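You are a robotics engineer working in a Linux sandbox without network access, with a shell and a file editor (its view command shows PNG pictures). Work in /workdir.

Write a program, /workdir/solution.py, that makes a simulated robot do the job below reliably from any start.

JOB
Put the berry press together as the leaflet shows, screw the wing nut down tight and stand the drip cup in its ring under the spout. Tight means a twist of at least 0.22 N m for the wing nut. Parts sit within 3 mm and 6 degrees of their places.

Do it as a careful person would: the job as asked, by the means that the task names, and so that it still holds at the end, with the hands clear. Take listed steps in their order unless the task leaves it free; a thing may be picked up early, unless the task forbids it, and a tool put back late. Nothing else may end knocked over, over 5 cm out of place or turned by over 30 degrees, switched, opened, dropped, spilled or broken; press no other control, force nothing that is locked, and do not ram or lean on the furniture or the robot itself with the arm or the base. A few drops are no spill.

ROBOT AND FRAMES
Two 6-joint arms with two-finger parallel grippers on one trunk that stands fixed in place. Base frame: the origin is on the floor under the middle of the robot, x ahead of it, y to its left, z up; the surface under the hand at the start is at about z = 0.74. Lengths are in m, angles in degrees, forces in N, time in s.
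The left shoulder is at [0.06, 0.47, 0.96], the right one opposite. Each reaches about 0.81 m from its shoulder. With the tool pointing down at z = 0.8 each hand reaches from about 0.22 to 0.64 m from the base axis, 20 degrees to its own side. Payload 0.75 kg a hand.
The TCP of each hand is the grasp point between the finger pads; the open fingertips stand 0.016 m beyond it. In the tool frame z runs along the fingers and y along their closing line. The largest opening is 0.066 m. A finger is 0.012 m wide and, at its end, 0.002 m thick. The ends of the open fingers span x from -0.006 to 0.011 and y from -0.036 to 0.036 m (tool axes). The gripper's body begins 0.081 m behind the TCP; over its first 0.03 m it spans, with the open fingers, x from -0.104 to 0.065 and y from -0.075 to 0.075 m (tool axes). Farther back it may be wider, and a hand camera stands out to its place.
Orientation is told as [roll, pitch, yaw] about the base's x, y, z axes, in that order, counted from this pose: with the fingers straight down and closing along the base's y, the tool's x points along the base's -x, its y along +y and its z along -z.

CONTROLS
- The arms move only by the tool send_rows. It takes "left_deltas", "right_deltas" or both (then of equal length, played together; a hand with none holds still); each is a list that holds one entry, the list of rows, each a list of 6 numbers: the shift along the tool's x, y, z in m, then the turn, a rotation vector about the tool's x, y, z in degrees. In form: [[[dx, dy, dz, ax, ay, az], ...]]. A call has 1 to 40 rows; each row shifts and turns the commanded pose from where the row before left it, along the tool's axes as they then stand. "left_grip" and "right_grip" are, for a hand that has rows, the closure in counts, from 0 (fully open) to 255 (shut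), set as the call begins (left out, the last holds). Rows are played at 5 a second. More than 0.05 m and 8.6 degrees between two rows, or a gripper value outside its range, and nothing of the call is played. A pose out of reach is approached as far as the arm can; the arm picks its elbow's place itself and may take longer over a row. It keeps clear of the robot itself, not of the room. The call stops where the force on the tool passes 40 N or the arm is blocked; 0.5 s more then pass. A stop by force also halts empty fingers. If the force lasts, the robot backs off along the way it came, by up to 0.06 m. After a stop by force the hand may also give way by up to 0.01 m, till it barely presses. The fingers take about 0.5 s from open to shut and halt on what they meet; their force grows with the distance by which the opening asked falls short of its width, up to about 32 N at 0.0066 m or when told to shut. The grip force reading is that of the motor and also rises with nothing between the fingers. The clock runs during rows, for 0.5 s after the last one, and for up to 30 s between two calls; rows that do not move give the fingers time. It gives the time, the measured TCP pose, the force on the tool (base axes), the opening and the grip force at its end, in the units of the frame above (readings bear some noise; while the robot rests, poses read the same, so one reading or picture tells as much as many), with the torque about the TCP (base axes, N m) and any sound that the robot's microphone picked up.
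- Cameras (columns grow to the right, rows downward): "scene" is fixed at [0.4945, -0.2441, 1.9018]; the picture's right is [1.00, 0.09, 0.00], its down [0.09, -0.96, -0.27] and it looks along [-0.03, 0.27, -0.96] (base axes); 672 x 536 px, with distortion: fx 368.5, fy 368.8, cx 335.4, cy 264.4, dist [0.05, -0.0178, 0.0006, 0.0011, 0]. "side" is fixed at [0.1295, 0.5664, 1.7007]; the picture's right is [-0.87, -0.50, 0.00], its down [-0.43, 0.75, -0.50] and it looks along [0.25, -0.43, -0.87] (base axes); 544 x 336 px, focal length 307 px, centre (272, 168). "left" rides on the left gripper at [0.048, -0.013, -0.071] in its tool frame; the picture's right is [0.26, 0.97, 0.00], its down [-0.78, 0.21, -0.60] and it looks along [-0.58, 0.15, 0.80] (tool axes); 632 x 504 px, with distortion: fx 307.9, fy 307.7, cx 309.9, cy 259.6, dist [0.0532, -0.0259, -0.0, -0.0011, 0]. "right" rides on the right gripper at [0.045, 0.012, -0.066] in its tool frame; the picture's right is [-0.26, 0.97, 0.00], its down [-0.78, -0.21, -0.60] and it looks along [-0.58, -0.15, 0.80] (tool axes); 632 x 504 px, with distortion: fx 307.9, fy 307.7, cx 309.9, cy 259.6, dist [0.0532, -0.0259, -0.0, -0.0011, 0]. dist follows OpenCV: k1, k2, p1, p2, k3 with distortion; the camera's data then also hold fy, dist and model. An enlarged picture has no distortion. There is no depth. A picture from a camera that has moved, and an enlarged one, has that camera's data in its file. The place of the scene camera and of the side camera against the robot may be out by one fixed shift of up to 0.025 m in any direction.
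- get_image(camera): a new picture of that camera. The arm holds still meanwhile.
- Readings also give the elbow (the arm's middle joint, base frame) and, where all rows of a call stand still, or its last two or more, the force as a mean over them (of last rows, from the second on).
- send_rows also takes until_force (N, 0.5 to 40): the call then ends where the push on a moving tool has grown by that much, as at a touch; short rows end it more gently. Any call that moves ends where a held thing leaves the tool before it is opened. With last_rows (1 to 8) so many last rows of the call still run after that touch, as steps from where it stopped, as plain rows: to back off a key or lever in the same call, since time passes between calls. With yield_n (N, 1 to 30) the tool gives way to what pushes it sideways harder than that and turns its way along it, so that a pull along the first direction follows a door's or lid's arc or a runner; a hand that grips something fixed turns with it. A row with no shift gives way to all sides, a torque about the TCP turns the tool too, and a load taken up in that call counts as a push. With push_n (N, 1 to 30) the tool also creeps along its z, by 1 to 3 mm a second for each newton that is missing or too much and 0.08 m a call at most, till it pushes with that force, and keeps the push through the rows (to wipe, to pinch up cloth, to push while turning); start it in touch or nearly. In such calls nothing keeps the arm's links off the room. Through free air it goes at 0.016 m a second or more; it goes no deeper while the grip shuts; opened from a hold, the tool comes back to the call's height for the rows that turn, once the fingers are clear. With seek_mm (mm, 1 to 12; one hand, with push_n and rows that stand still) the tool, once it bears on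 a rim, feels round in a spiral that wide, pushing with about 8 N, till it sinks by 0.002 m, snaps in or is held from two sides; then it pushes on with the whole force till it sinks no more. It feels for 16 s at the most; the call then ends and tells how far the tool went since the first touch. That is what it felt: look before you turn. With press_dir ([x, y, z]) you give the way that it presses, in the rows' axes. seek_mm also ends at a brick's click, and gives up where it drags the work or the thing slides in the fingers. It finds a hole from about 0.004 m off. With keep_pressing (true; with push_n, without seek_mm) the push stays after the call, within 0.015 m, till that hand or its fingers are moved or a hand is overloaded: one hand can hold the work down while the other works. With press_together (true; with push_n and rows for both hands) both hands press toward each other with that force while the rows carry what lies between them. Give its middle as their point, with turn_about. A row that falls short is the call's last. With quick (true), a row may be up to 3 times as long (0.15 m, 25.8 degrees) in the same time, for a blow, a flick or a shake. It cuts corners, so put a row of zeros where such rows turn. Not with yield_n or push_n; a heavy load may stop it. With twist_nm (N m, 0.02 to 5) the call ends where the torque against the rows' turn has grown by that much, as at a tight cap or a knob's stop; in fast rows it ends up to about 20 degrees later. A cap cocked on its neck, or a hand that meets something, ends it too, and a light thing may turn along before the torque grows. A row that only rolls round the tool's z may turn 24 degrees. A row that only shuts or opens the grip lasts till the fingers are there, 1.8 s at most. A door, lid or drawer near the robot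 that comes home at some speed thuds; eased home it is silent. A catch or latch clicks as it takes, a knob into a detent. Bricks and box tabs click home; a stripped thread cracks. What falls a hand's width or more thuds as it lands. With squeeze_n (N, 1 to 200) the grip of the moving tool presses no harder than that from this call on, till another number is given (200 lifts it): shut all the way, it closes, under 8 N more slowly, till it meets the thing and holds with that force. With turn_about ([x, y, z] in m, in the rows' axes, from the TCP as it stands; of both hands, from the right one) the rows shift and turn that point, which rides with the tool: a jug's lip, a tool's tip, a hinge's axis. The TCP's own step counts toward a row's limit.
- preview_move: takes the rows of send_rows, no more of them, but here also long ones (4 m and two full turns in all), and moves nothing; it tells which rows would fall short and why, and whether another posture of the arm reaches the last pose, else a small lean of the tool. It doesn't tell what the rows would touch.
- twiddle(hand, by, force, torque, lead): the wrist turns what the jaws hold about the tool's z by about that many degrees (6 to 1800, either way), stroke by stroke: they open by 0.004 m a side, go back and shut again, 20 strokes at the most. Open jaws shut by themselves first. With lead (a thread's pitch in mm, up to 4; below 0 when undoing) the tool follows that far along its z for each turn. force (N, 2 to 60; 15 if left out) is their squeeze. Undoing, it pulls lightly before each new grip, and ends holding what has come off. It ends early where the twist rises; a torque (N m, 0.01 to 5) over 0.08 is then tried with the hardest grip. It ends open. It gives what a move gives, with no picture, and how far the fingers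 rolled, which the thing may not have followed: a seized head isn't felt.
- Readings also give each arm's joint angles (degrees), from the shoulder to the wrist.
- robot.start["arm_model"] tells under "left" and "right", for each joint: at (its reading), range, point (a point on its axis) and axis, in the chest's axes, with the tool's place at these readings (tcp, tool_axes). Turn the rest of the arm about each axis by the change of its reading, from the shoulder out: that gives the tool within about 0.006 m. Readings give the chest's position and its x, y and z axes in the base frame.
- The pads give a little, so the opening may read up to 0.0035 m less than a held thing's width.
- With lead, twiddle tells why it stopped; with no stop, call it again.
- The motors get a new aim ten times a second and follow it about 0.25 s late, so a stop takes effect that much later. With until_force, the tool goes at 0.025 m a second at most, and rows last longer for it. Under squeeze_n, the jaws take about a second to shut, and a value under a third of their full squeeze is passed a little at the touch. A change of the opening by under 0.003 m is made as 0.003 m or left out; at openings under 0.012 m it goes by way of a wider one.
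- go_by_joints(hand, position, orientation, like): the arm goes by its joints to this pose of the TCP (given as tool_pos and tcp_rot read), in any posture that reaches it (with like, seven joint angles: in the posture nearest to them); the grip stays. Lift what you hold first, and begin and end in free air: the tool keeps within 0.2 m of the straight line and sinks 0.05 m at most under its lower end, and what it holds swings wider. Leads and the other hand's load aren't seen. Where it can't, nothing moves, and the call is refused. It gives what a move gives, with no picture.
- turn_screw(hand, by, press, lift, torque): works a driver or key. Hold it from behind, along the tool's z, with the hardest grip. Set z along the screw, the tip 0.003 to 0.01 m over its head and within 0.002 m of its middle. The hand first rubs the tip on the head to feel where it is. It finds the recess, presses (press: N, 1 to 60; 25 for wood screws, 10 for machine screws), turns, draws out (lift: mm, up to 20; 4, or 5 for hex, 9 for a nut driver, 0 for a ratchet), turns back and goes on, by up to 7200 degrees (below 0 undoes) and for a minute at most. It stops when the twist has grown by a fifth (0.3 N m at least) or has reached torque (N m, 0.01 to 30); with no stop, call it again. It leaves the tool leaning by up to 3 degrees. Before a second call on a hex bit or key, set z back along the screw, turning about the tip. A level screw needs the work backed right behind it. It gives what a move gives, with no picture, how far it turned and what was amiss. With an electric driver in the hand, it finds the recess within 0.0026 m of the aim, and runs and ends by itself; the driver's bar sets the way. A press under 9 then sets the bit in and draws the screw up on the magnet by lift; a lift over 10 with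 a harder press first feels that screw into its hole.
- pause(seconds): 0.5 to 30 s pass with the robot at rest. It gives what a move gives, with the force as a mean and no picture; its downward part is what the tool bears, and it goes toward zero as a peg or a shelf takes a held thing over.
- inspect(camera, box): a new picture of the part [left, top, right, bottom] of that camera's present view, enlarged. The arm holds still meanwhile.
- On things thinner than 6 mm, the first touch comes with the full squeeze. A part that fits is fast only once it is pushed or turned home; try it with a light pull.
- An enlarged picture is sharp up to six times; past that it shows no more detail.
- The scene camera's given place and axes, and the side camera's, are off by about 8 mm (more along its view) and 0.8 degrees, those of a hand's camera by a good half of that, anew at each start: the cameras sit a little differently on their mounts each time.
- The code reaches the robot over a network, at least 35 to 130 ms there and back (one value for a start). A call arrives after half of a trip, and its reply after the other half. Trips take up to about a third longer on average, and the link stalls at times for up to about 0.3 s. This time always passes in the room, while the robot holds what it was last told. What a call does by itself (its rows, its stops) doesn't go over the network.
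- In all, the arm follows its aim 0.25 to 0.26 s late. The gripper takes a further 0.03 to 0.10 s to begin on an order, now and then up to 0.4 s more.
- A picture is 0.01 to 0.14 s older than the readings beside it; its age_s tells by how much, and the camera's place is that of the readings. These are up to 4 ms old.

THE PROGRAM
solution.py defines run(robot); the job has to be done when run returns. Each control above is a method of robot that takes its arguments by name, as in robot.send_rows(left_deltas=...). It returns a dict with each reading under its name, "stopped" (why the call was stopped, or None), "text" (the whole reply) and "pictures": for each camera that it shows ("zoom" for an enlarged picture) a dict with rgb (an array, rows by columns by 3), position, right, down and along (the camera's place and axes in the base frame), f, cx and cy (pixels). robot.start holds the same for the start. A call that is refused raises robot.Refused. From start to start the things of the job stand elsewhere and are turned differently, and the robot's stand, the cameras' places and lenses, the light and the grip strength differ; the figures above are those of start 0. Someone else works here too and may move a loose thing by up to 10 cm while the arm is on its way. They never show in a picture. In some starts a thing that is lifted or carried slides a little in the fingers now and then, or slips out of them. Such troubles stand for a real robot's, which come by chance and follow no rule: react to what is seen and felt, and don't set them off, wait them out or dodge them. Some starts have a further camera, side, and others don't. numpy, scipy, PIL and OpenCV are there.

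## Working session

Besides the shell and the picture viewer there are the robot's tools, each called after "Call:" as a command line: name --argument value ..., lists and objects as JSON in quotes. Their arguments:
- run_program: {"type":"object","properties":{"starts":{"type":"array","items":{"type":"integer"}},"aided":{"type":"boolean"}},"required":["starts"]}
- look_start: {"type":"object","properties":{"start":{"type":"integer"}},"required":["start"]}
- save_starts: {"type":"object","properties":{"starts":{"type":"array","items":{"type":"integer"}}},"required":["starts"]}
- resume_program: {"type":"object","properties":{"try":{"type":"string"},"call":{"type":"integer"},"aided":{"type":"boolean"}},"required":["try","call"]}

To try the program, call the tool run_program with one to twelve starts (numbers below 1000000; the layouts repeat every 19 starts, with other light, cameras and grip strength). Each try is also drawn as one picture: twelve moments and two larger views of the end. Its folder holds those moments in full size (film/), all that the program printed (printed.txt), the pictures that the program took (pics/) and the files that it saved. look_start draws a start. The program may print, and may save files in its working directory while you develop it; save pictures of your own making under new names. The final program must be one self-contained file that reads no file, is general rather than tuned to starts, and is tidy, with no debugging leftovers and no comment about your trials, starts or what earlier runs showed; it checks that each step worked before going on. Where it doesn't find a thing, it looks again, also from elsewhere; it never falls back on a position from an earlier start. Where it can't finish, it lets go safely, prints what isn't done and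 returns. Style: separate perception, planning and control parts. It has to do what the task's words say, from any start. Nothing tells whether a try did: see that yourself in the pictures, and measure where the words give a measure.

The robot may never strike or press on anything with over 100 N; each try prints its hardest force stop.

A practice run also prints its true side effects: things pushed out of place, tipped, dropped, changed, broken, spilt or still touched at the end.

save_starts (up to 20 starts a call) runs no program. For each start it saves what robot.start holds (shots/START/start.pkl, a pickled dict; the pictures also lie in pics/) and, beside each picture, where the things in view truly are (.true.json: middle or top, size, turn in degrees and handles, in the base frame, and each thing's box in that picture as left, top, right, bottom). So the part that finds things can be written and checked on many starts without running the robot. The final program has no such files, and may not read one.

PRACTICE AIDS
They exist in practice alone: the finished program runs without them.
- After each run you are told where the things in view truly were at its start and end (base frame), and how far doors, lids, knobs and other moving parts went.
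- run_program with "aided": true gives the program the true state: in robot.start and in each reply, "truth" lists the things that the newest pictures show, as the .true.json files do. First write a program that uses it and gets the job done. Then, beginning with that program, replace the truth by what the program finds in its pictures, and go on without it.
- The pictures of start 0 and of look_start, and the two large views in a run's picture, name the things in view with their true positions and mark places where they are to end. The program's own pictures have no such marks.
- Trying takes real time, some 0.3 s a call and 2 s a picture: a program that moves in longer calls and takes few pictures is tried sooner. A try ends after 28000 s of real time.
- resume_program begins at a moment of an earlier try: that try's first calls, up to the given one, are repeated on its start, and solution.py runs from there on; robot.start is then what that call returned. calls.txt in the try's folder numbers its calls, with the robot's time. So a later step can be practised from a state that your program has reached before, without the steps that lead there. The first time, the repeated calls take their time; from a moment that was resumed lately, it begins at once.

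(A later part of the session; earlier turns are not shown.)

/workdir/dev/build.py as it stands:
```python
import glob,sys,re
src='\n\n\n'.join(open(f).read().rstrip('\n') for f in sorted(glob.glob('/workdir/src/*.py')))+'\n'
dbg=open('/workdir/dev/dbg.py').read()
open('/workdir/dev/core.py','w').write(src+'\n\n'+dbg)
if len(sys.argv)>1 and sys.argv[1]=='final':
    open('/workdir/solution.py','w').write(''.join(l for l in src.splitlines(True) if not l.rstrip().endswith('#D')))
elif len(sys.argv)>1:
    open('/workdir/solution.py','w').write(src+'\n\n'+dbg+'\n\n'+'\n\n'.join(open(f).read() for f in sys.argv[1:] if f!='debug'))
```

View /workdir/runs/027_start19/film.png

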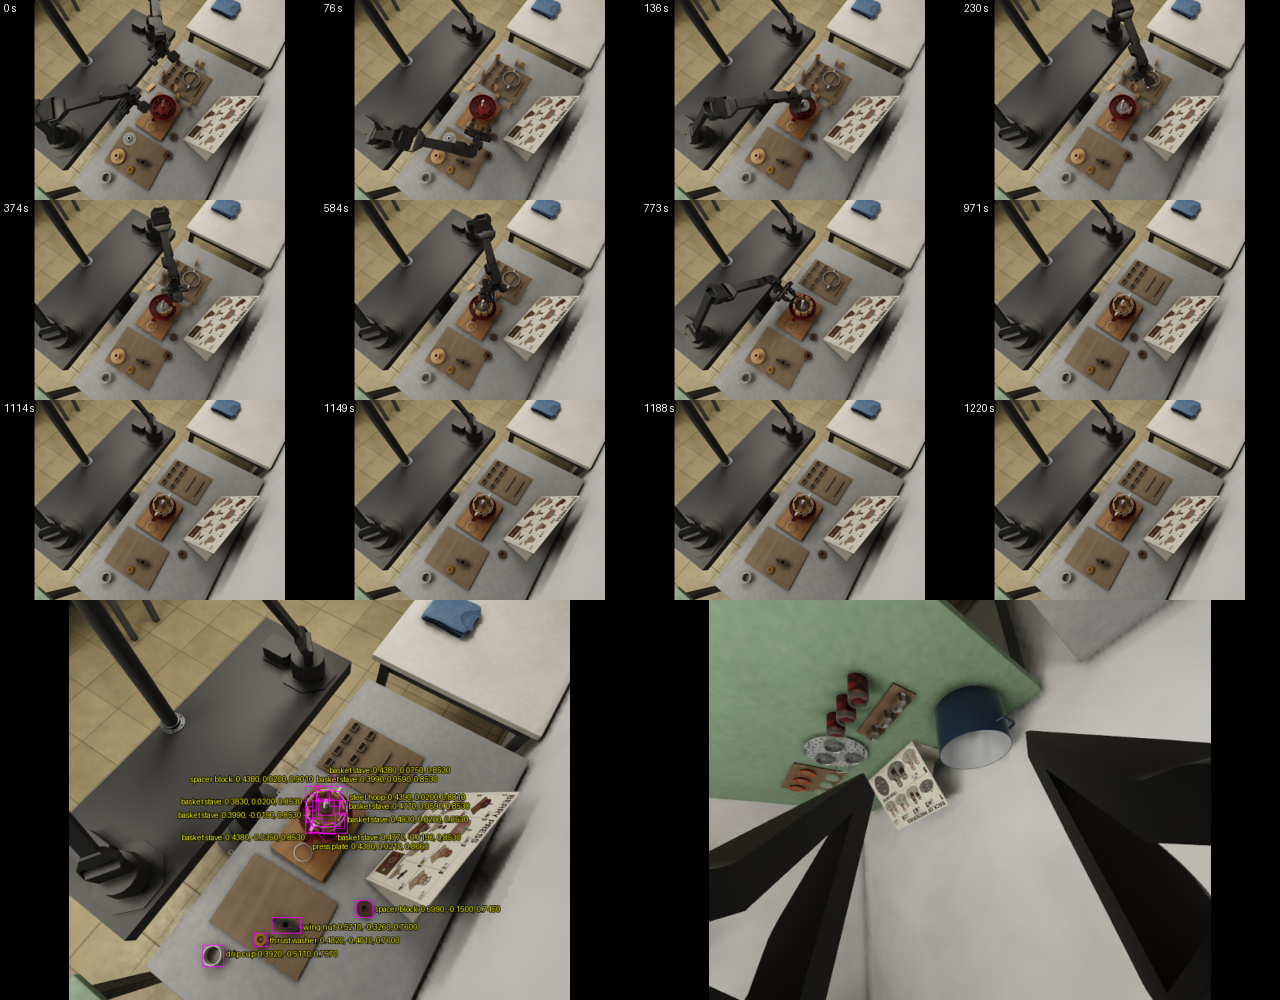

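```bash
cd /workdir; export OMP_NUM_THREADS=1; python3 dev/build.py; python3 dev/top.py "[4,5,14,16,18,0]"; python3 dev/why.py "[(4,'upper'),(14,'upper'),(16,'upper'),(18,'wing'),(14,'wing'),(5,'drip')]"
```

```text
4 upper [[0.613, 0.031, 0.745]] [[0.706, 0.746]] 0
   {('left', 'press'): (6, (np.float64(-46.4), 'press ball [-78, 12, -122]', 45)), ('left', 'hoop'): (2, (np.float64(-38.0), 'hoop ball [0, 0, -175]', 45))}
   {('left', 'ok'): (395, None), ('right', 'ok'): (35, None)}
14 upper [[0.616, 0.013, 0.744]] [[0.72, 0.736]] 0
   {}
   {('left', 'ok'): (392, None), ('right', 'ok'): (34, None)}
16 upper [[0.637, 0.056, 0.745]] [[0.711, 0.781]] 0
   {('left', 'press'): (4, (np.float64(-15.6), 'press ball [-98, -12, -122]', 45))}
   {('left', 'ok'): (474, None)}
18 wing [[0.764, -0.326, 0.752]] [[1.062, 0.718]] 54
   {}
   {('left', 'ok'): (1015, None), ('left', 'way'): (1, (np.float64(21.0), 'press ball [8, 10, 16]', 5)), ('right', 'ok'): (659, None)}
14 wing [[0.566, -0.19, 0.76]] [[0.831, 0.578]] -2
   {('right', 'ok'): (158, None), ('right', 'fix'): (2, (np.float64(-2.6), 'fix ball [-98, 12, -122]', 49)), ('right', 'way'): (2, (np.float64(7.0), 'fix ball [9, 22, 16]', 5)), ('right', 'drip cup'): (3, (np.float64(-10.4), 'drip cup ball [-98, -12, -122]', 49))}
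   {('left', 'ok'): (2670, None), ('left', 'way'): (121, (np.float64(12.5), 'press ball [4, -20, 16]', 10)), ('right', 'ok'): (159, None)}
5 drip [[0.63, 0.074, 0.755]] [[0.694, 0.788]] 1
   {('left', 'stave'): (1, (np.float64(-24.9), 'stave ball [-8, -21, -244]', 59)), ('left', 'wing nut'): (24, (np.float64(-19.2), 'wing nut ball [-22, -40, -289]', 46)), ('left', 'hoop'): (2, (np.float64(-22.9), 'hoop ball [0, 0, -200]', 56)), ('left', 'press'): (2, (np.float64(-21.1), 'press ball [-98, 12, -122]', 51))}
   {('left', 'hoop'): (110, (np.float64(1.1), 'hoop ball [53, -12, -82]', 15)), ('left', 'stave'): (80, (np.float64(-11.6), 'stave ball [11, -66, -88]', 45)), ('left', 'press'): (70, (np.float64(1.4), 'press ball [-18, 53, -33]', 55)), ('left', 'way'): (15, (np.float64(2.0), 'press ball [25, -56, -44]', 50)), ('left', 'fix'): (1, (np.float64(-0.8), 'fix ball [-98, 12, -122]', 55)), ('left', 'wing nut'): (25, (np.float64(0.3), 'wing nut ball [-98, 12, -122]', 15)), ('left', 'press plate'): (9, (np.float64(-32.6), 'press plate ball [-78, -12, -122]', 35)), ('left', 'ok'): (19, None), ('left', 'spacer block'): (15, (np.float64(-23.4), 'spacer block ball [-98, -12, -122]', 10)), ('right', 'press'): (8, (np.float64(1.4), 'press ball [-18, 53, -33]', 55)), ('right', 'way'): (13, (np.float64(2.0), 'press ball [25, -56, -44]', 50)), ('right', 'fix'): (3, (np.float64(-0.9), 'fix ball [-98, -12, -122]', 55)), ('right', 'ok'): (40, None)}
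```

View /tmp/v.jpg

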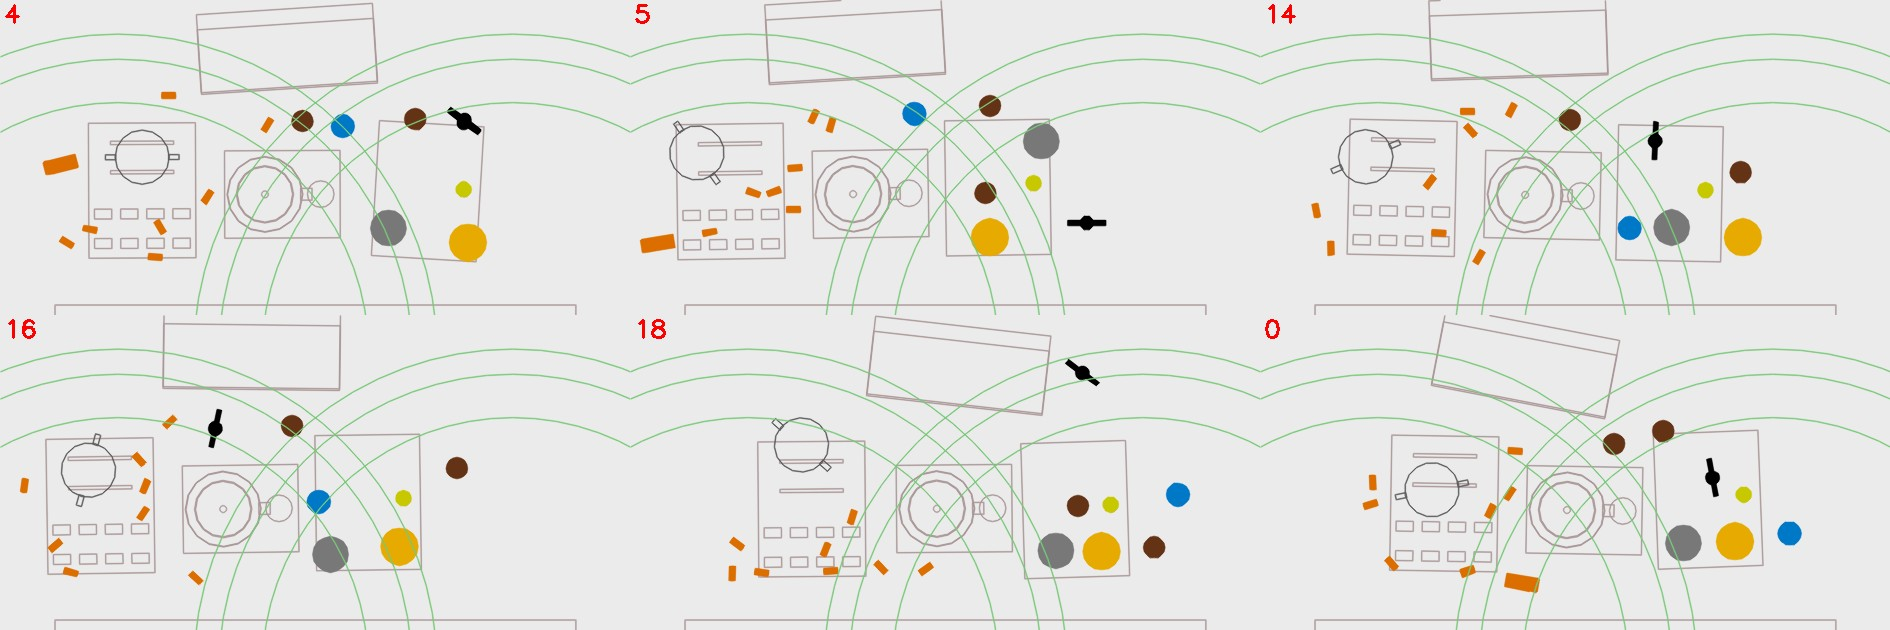

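```bash
cd /workdir && wc -l src/* && ls dev runs | head -100 && cat src/00_head* src/10_geometry* src/15_kinematics*
```

```text
    34 src/00_head.py
   263 src/10_geometry.py
    72 src/15_kinematics.py
   136 src/20_models.py
   353 src/30_vision.py
    28 src/32_mosaic.py
    46 src/35_calibration.py
   101 src/36_world.py
   120 src/37_detect.py
   185 src/38_eyes.py
    61 src/40_goals.py
   401 src/42_planner.py
   198 src/50_arm.py
   308 src/60_job.py
  2306 total
dev:
__pycache__
a.png
armfit.py
armfit0.py
armfit2.py
armobs.pkl
b.png
baseD.pkl
baseD2.pkl
basefit.py
build.py
bundle.py
colors.py
cols.pkl
core.py
dbg.py
det.py
det0.png
det1.png
det10.png
det11.png
det12.png
det13.png
det14.png
det15.png
det16.png
det17.png
det18.png
det2.png
det3.png
det4.png
det5.png
det6.png
det7.png
det8.png
det9.png
dimfit.py
e_cal.py
e_crank.py
e_full.py
e_ins.py
e_mosaic.py
e_nut.py
e_parts.py
e_stack.py
e_step.py
e_zoom.py
e_zoom2.py
ed.py
exp.py
ff.py
fingerfit.py
fits.pkl
grid.py
hv.py
kin.py
lag.py
lag2.py
lg.sh
lib0.py
m.py
m0.png
m1.png
m2.png
m3.png
m4.png
mont.py
mos.py
mos0.pkl
mos1.pkl
mos10.pkl
mos11.pkl
mos12.pkl
mos13.pkl
mos14.pkl
mos15.pkl
mos16.pkl
mos17.pkl
mos18.pkl
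mos2.pkl
mos3.pkl
mos4.pkl
mos5.pkl
mos6.pkl
mos7.pkl
mos8.pkl
mos9.pkl
pa.sh
partfit.py
pc.py
plan.py
reach.py
rect.py
sfit.py
sn.py
stavefit.py
t.py
t2.py
t3.py
"""Assembles the berry press with two arms.

The program has four parts: geometry and part models, perception (model fitting in the
pictures), planning (grasps, reach, clearance, regrasps) and control (arm motion and the
steps of the leaflet). Lengths are in metres, angles in radians unless a name says degrees.
"""
import copy
import functools
import itertools
import math

import cv2
import numpy as np
from numpy.lib.stride_tricks import sliding_window_view
from scipy.linalg import block_diag
from scipy.optimize import linprog
from scipy.spatial import ConvexHull
from scipy.spatial.transform import Rotation

cv2.setNumThreads(1)

MM = 0.001
DEG = math.pi / 180
X, Y, Z = np.eye(3)
TABLE_Z = 0.74
HANDS = ("left", "right")


class Trouble(Exception):
    """A step did not work out; the caller looks again and retries or gives up."""


class Lost(Trouble):
    """A part is not where it was thought to be."""
# ======================================================================================
# Geometry
# ======================================================================================

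def unit(v):
    v = np.asarray(v, float)
    return v / (np.linalg.norm(v, axis=-1, keepdims=True) + 1e-12)


def turn(vector):
    """Rotation matrix of a rotation vector."""
    return cv2.Rodrigues(np.asarray(vector, float))[0]


def turn_vector(R):
    return Rotation.from_matrix(R).as_rotvec()


def turn_between(a, b):
    """The least rotation that takes direction a to direction b."""
    a, b = unit(a), unit(b)
    axis = np.cross(a, b)
    if np.linalg.norm(axis) < 1e-9:
        axis = np.cross(a, X if abs(a[0]) < 0.9 else Y)
    return turn(unit(axis) * angle_between(a, b))


def angle_between(a, b):
    return math.acos(np.clip(unit(a) @ unit(b), -1, 1))


def wrap(angle, period=2 * math.pi):
    return (angle + period / 2) % period - period / 2


def frame(position=(0, 0, 0), R=None):
    T = np.eye(4)
    T[:3, 3] = position
    if R is not None:
        T[:3, :3] = R
    return T


def upright(position, yaw=0.0):
    return frame(position, turn(Z * yaw))


def heading(T):
    return math.atan2(T[1, 0], T[0, 0])


def inverse(T):
    return frame(-T[:3, :3].T @ T[:3, 3], T[:3, :3].T)


def apply(T, points):
    return np.asarray(points) @ T[:3, :3].T + T[:3, 3]


def shifted(T, vector):
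    return frame(T[:3, 3] + vector, T[:3, :3])


def moved(T, step):
    """T shifted by step[:3] and turned about its own origin by step[3:] (outer axes)."""
    return frame(T[:3, 3] + step[:3], turn(step[3:]) @ T[:3, :3])


def step_between(A, B):
    """The step that moves A onto B."""
    return np.r_[B[:3, 3] - A[:3, 3], turn_vector(B[:3, :3] @ A[:3, :3].T)]


def turned_about(T, point, vector):
    R = turn(vector)
    return frame(point + R @ (T[:3, 3] - point), R @ T[:3, :3])


def spread(shift, tilt, axes=None):
    """Covariance of a step with these standard deviations along and about the given axes."""
    sigma = np.r_[np.broadcast_to(shift, 3), np.broadcast_to(tilt, 3)]
    A = np.kron(np.eye(2), np.eye(3) if axes is None else axes)
    return A @ np.diag(sigma ** 2) @ A.T


def lever(offset):
    """Matrix that takes a body's step about one point to its step about a point offset from it."""
    A = np.eye(6)
    A[:3, 3:] = np.cross(np.eye(3), offset).T
    return A


def spread_about(T, point, cov):
    """Covariance of a step of T, given that of a step of the same body about another point."""
    A = lever(T[:3, 3] - point)
    return A @ cov @ A.T


def between(A, B, stride=5 * MM):
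    """Poses on the straight way from A to B, without A."""
    step = step_between(A, B)
    count = max(1, math.ceil(np.linalg.norm(step[:3]) / stride), math.ceil(np.linalg.norm(step[3:]) * 0.12 / stride))
    return [moved(A, step * (k + 1) / count) for k in range(count)]


class Block:
    """A convex solid, given by its corners."""

    def __init__(self, corners):
        self.corners = np.asarray(corners, float)
        planes = ConvexHull(self.corners).equations
        planes = planes[np.unique(planes.round(5) + 0.0, axis=0, return_index=True)[1]]
        self.normals, self.offsets = planes[:, :3], planes[:, 3]
        self.middle = (self.corners.min(0) + self.corners.max(0)) / 2
        self.radius = np.linalg.norm(self.corners - self.middle, axis=1).max()

    def distance(self, points):
        return (points @ self.normals.T + self.offsets).max(-1)

    def blocks_view(self, points, eye):
        """Which of the segments from the points to the eye pass through the solid."""
        start = points @ self.normals.T + self.offsets
        rate = self.normals @ eye + self.offsets - start
        t = -start / np.where(np.abs(rate) < 1e-12, 1e-12, rate)
        enter = np.where(rate < 0, t, 0).max(1)
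        leave = np.where(rate >= 0, t, 1).min(1)
        return np.maximum(enter, 0) < np.minimum(leave, 1)

    def edges(self, spacing):
        """Rows of point, tangent and the normals of the two faces that meet there."""
        on = np.abs(self.corners @ self.normals.T + self.offsets) < 1e-6
        rows = []
        for i, j in itertools.combinations(range(len(self.normals)), 2):
            ends = self.corners[on[:, i] & on[:, j]]
            if len(ends) < 2:
                continue
            along = unit(np.cross(self.normals[i], self.normals[j]))
            a, b = ends[np.argmin(ends @ along)], ends[np.argmax(ends @ along)]
            count = int(np.linalg.norm(b - a) / spacing + 0.41)
            rows += [np.r_[a + (b - a) * (k + 0.5) / count, along, self.normals[i], self.normals[j]]
                     for k in range(count)]
        return np.reshape(rows, (-1, 12))

    def outline(self, eye, spacing):
        return np.zeros((0, 12))


class Tube:
    """An upright cylinder, hollow if inner > 0."""

    def __init__(self, inner, outer, low, high, x=0.0, y=0.0):
        self.inner, self.outer, self.low, self.high = inner, outer, low, high
        self.middle = np.array([x, y, (low + high) / 2])
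        self.radius = math.hypot(outer, (high - low) / 2)
        angles = np.arange(16) * math.pi / 8
        self.corners = np.array([[x + outer * math.cos(a), y + outer * math.sin(a), z]
                                 for z in (low, high) for a in angles])

    def distance(self, points):
        r = np.hypot(points[..., 0] - self.middle[0], points[..., 1] - self.middle[1])
        side = np.maximum(r - self.outer, self.inner - r) if self.inner else r - self.outer
        end = np.abs(points[..., 2] - self.middle[2]) - (self.high - self.low) / 2
        return np.where((side > 0) & (end > 0), np.hypot(side, end), np.maximum(side, end))

    def blocks_view(self, points, eye):
        ray = eye - points
        rise = np.where(np.abs(ray[:, 2]) < 1e-12, 1e-12, ray[:, 2])
        t0, t1 = (self.low - points[:, 2]) / rise, (self.high - points[:, 2]) / rise
        enter, leave = np.maximum(np.minimum(t0, t1), 0), np.minimum(np.maximum(t0, t1), 1)
        start, flat = points[:, :2] - self.middle[:2], ray[:, :2]
        nearest = np.clip(-(start * flat).sum(1) / ((flat ** 2).sum(1) + 1e-18), enter, leave)
        r_enter, r_leave, r_least = (np.linalg.norm(start + flat * t[:, None], axis=1)
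                                     for t in (enter, leave, nearest))
        return (enter < leave) & (r_least < self.outer) & (np.maximum(r_enter, r_leave) > self.inner)

    def edges(self, spacing):
        rows = []
        for radius, outward in ((self.outer, 1), (self.inner, -1)):
            count = int(2 * math.pi * radius / spacing + 0.41)
            angles = (np.arange(count) + 0.5) * 2 * math.pi / max(count, 1)
            radial = np.c_[np.cos(angles), np.sin(angles), np.zeros(count)]
            for z, up in ((self.high, 1), (self.low, -1)):
                rows.append(np.c_[radial * radius + [*self.middle[:2], z], np.cross(Z, radial),
                                  np.tile(Z * up, (count, 1)), radial * outward])
        return np.vstack(rows)

    def outline(self, eye, spacing):
        """The two straight lines along which the wall turns away from the eye."""
        to_eye = eye[:2] - self.middle[:2]
        count = int((self.high - self.low) / spacing + 0.41)
        if np.linalg.norm(to_eye) < 1.05 * self.outer or not count:
            return np.zeros((0, 12))
        rows = []
        for side in (-1, 1):
            a = math.atan2(to_eye[1], to_eye[0]) + side * math.acos(self.outer / np.linalg.norm(to_eye))
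            radial, front, back = ([math.cos(b), math.sin(b), 0] for b in (a, a - side * 0.6, a + side * 0.6))
            line = np.tile(np.r_[self.middle + np.multiply(radial, self.outer), Z, front, back], (count, 1))
            line[:, 2] = self.low + (np.arange(count) + 0.5) / count * (self.high - self.low)
            rows.append(line)
        return np.vstack(rows)


def box(xs, ys, zs, yaw=0.0):
    """A block between the given bounds (in mm), turned about z."""
    return Block(np.array(list(itertools.product(xs, ys, zs))) * MM @ turn(Z * yaw).T)


def tube(inner, outer, low, high, x=0.0, y=0.0):
    """A tube with its sizes in mm."""
    return Tube(inner * MM, outer * MM, low * MM, high * MM, x * MM, y * MM)


class Shape:
    """A rigid body made of coloured blocks and tubes, with sample points along its edges.

    groups maps a colour class to its solids; those under None only hide things.
    keep, a function of points in mm, picks the edge points that are worth fitting.
    """

    def __init__(self, groups, spacing=3 * MM, keep=None):
        self.groups, self.spacing, self.keep = groups, spacing, keep
        self.colours = [name for name in groups if name]
        self.solids = [solid for group in groups.values() for solid in group]
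        self.corners = np.vstack([solid.corners for solid in self.solids])
        self.middle = (self.corners.min(0) + self.corners.max(0)) / 2
        self.radius = np.linalg.norm(self.corners - self.middle, axis=1).max()
        self.fixed_edges = self._exposed(lambda solid: solid.edges(spacing))

    def _exposed(self, sample):
        """Sampled edge points that no other solid covers, each with its colour's index."""
        found = [(sample(solid), k) for k, name in enumerate(self.colours) for solid in self.groups[name]]
        rows = np.vstack([np.zeros((0, 13))] + [np.c_[part, np.full(len(part), k)] for part, k in found])
        if self.keep is not None:
            rows = rows[self.keep(rows[:, :3] / MM)]
        if not len(rows):
            return rows
        faces = rows[:, 6:9], rows[:, 9:12]
        probes = [rows[:, :3] + 0.4 * MM * a - 0.1 * MM * unit(b - a * (a * b).sum(1)[:, None])
                  for a, b in (faces, faces[::-1])]
        return rows[self.distance(np.array(probes)).min(0) > 0]

    def distance(self, points):
        return np.min([solid.distance(points) for solid in self.solids], axis=0)

    def edges(self, eye):
        return np.vstack([self.fixed_edges, self._exposed(lambda solid: solid.outline(eye, self.spacing))])

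    def blocks_view(self, points, eye):
        hidden = np.zeros(len(points), bool)
        ray = eye - points
        length = (ray ** 2).sum(1)
        for solid in (self.solids if passes_near(points, ray, length, self).any() else ()):
            near = ~hidden & passes_near(points, ray, length, solid)
            if near.any():
                hidden[near] = solid.blocks_view(points[near], eye)
        return hidden


def passes_near(points, ray, length, body):
    """Which segments cross the sphere round a solid or shape."""
    offset = body.middle - points
    t = np.clip((offset * ray).sum(1) / length, 0, 1)
    return ((offset - ray * t[:, None]) ** 2).sum(1) < body.radius ** 2
TOOL_DOWN = np.diag([-1.0, 1.0, -1.0])
JOINT_READINGS = [0, 1, 3, 4, 5, 6]


def tool_frame(position, degrees):
    return frame(position, Rotation.from_euler("xyz", degrees, degrees=True).as_matrix() @ TOOL_DOWN)


class Kinematics:
    """Closed-form kinematics of one arm, measured from the robot's arm model.

    All joint angles are counted so that both arms have the same formulas.
    """

    def __init__(self, model, chest):
        points, axes = np.array(model["point"]), np.array(model["axis"])
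        side = np.sign(axes[0, 2])
        self.signs = np.array([side, 1, 1, side, 1, side])
        self.shoulder = points[1] + np.round(chest, 3)
        upper, lower = points[3] - points[1], points[5] - points[3]
        self.upper, self.lower = np.linalg.norm(upper), np.linalg.norm(lower)
        self.hand = np.linalg.norm(np.array(model["tcp"]) - points[5])
        self.bend = self.joints(model["at"])[2] - angle_between(upper, lower)
        limits = np.sort(np.array(model["range"])[JOINT_READINGS] * self.signs[:, None], axis=1) * DEG
        self.low, self.high = limits[:, 0].copy(), limits[:, 1].copy()
        self.low[2], self.low[4] = self.bend + 8 * DEG, 8 * DEG

    def joints(self, reading):
        return np.array(reading, float)[JOINT_READINGS] * self.signs * DEG

    def chain(self, q):
        """Tool pose, with a point on each joint's axis and the axes."""
        R = turn(Z * q[0])
        elbow = self.shoulder + R @ [math.sin(q[1] + self.bend), 0, math.cos(q[1] + self.bend)] * self.upper
        forearm = R @ turn(Y * (q[1] + q[2]))
        wrist = elbow + forearm[:, 2] * self.lower
        rolled = forearm @ turn(Z * q[3])
        tool = rolled @ turn(Y * q[4]) @ turn(Z * q[5])
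        points = np.array([self.shoulder, self.shoulder, elbow, wrist, wrist, wrist])
        axes = np.array([Z, R[:, 1], R[:, 1], forearm[:, 2], rolled[:, 1], tool[:, 2]])
        return frame(wrist + tool[:, 2] * self.hand, tool), points, axes

    def forward(self, q):
        return self.chain(q)[0]

    def jacobian(self, q):
        T, points, axes = self.chain(q)
        return np.c_[np.cross(axes, T[:3, 3] - points), axes].T

    def solve(self, T):
        """Joint angles (elbow up) for one pose or a stack; nan where the wrist is out of reach."""
        offset = T[..., :3, 3] - T[..., :3, 2] * self.hand - self.shoulder
        swing = np.arctan2(offset[..., 1], offset[..., 0])
        out, span = np.hypot(offset[..., 0], offset[..., 1]), np.linalg.norm(offset, axis=-1)
        cosine = (span ** 2 - self.upper ** 2 - self.lower ** 2) / (2 * self.upper * self.lower)
        fold = np.arccos(np.where(np.abs(cosine) <= 1, cosine, np.nan))
        lean = np.arctan2(out, offset[..., 2]) - np.arctan2(self.lower * np.sin(fold),
                                                             self.upper + self.lower * np.cos(fold))
        cs, ss, cp, sp = np.cos(swing), np.sin(swing), np.cos(lean + fold), np.sin(lean + fold)
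        forearm = np.stack([np.stack([cs * cp, ss * cp, -sp], -1), np.stack([-ss, cs, 0 * cs], -1),
                            np.stack([cs * sp, ss * sp, cp], -1)], -2)
        W = forearm @ T[..., :3, :3]
        return np.stack([swing, lean - self.bend, fold + self.bend, np.arctan2(W[..., 1, 2], W[..., 0, 2]),
                         np.arccos(np.clip(W[..., 2, 2], -1, 1)), np.arctan2(W[..., 2, 1], -W[..., 2, 0])], -1)

    def outreach(self, q):
        """How far the wrist is ahead of the axis of the first joint."""
        return self.upper * np.sin(q[..., 1] + self.bend) + self.lower * np.sin(q[..., 1] + q[..., 2])

    def margin(self, q):
        """Least distance of any joint from its limit; -1 for a pose out of reach."""
        return np.nan_to_num(np.minimum(q - self.low, self.high - q).min(-1), nan=-1.0)
```

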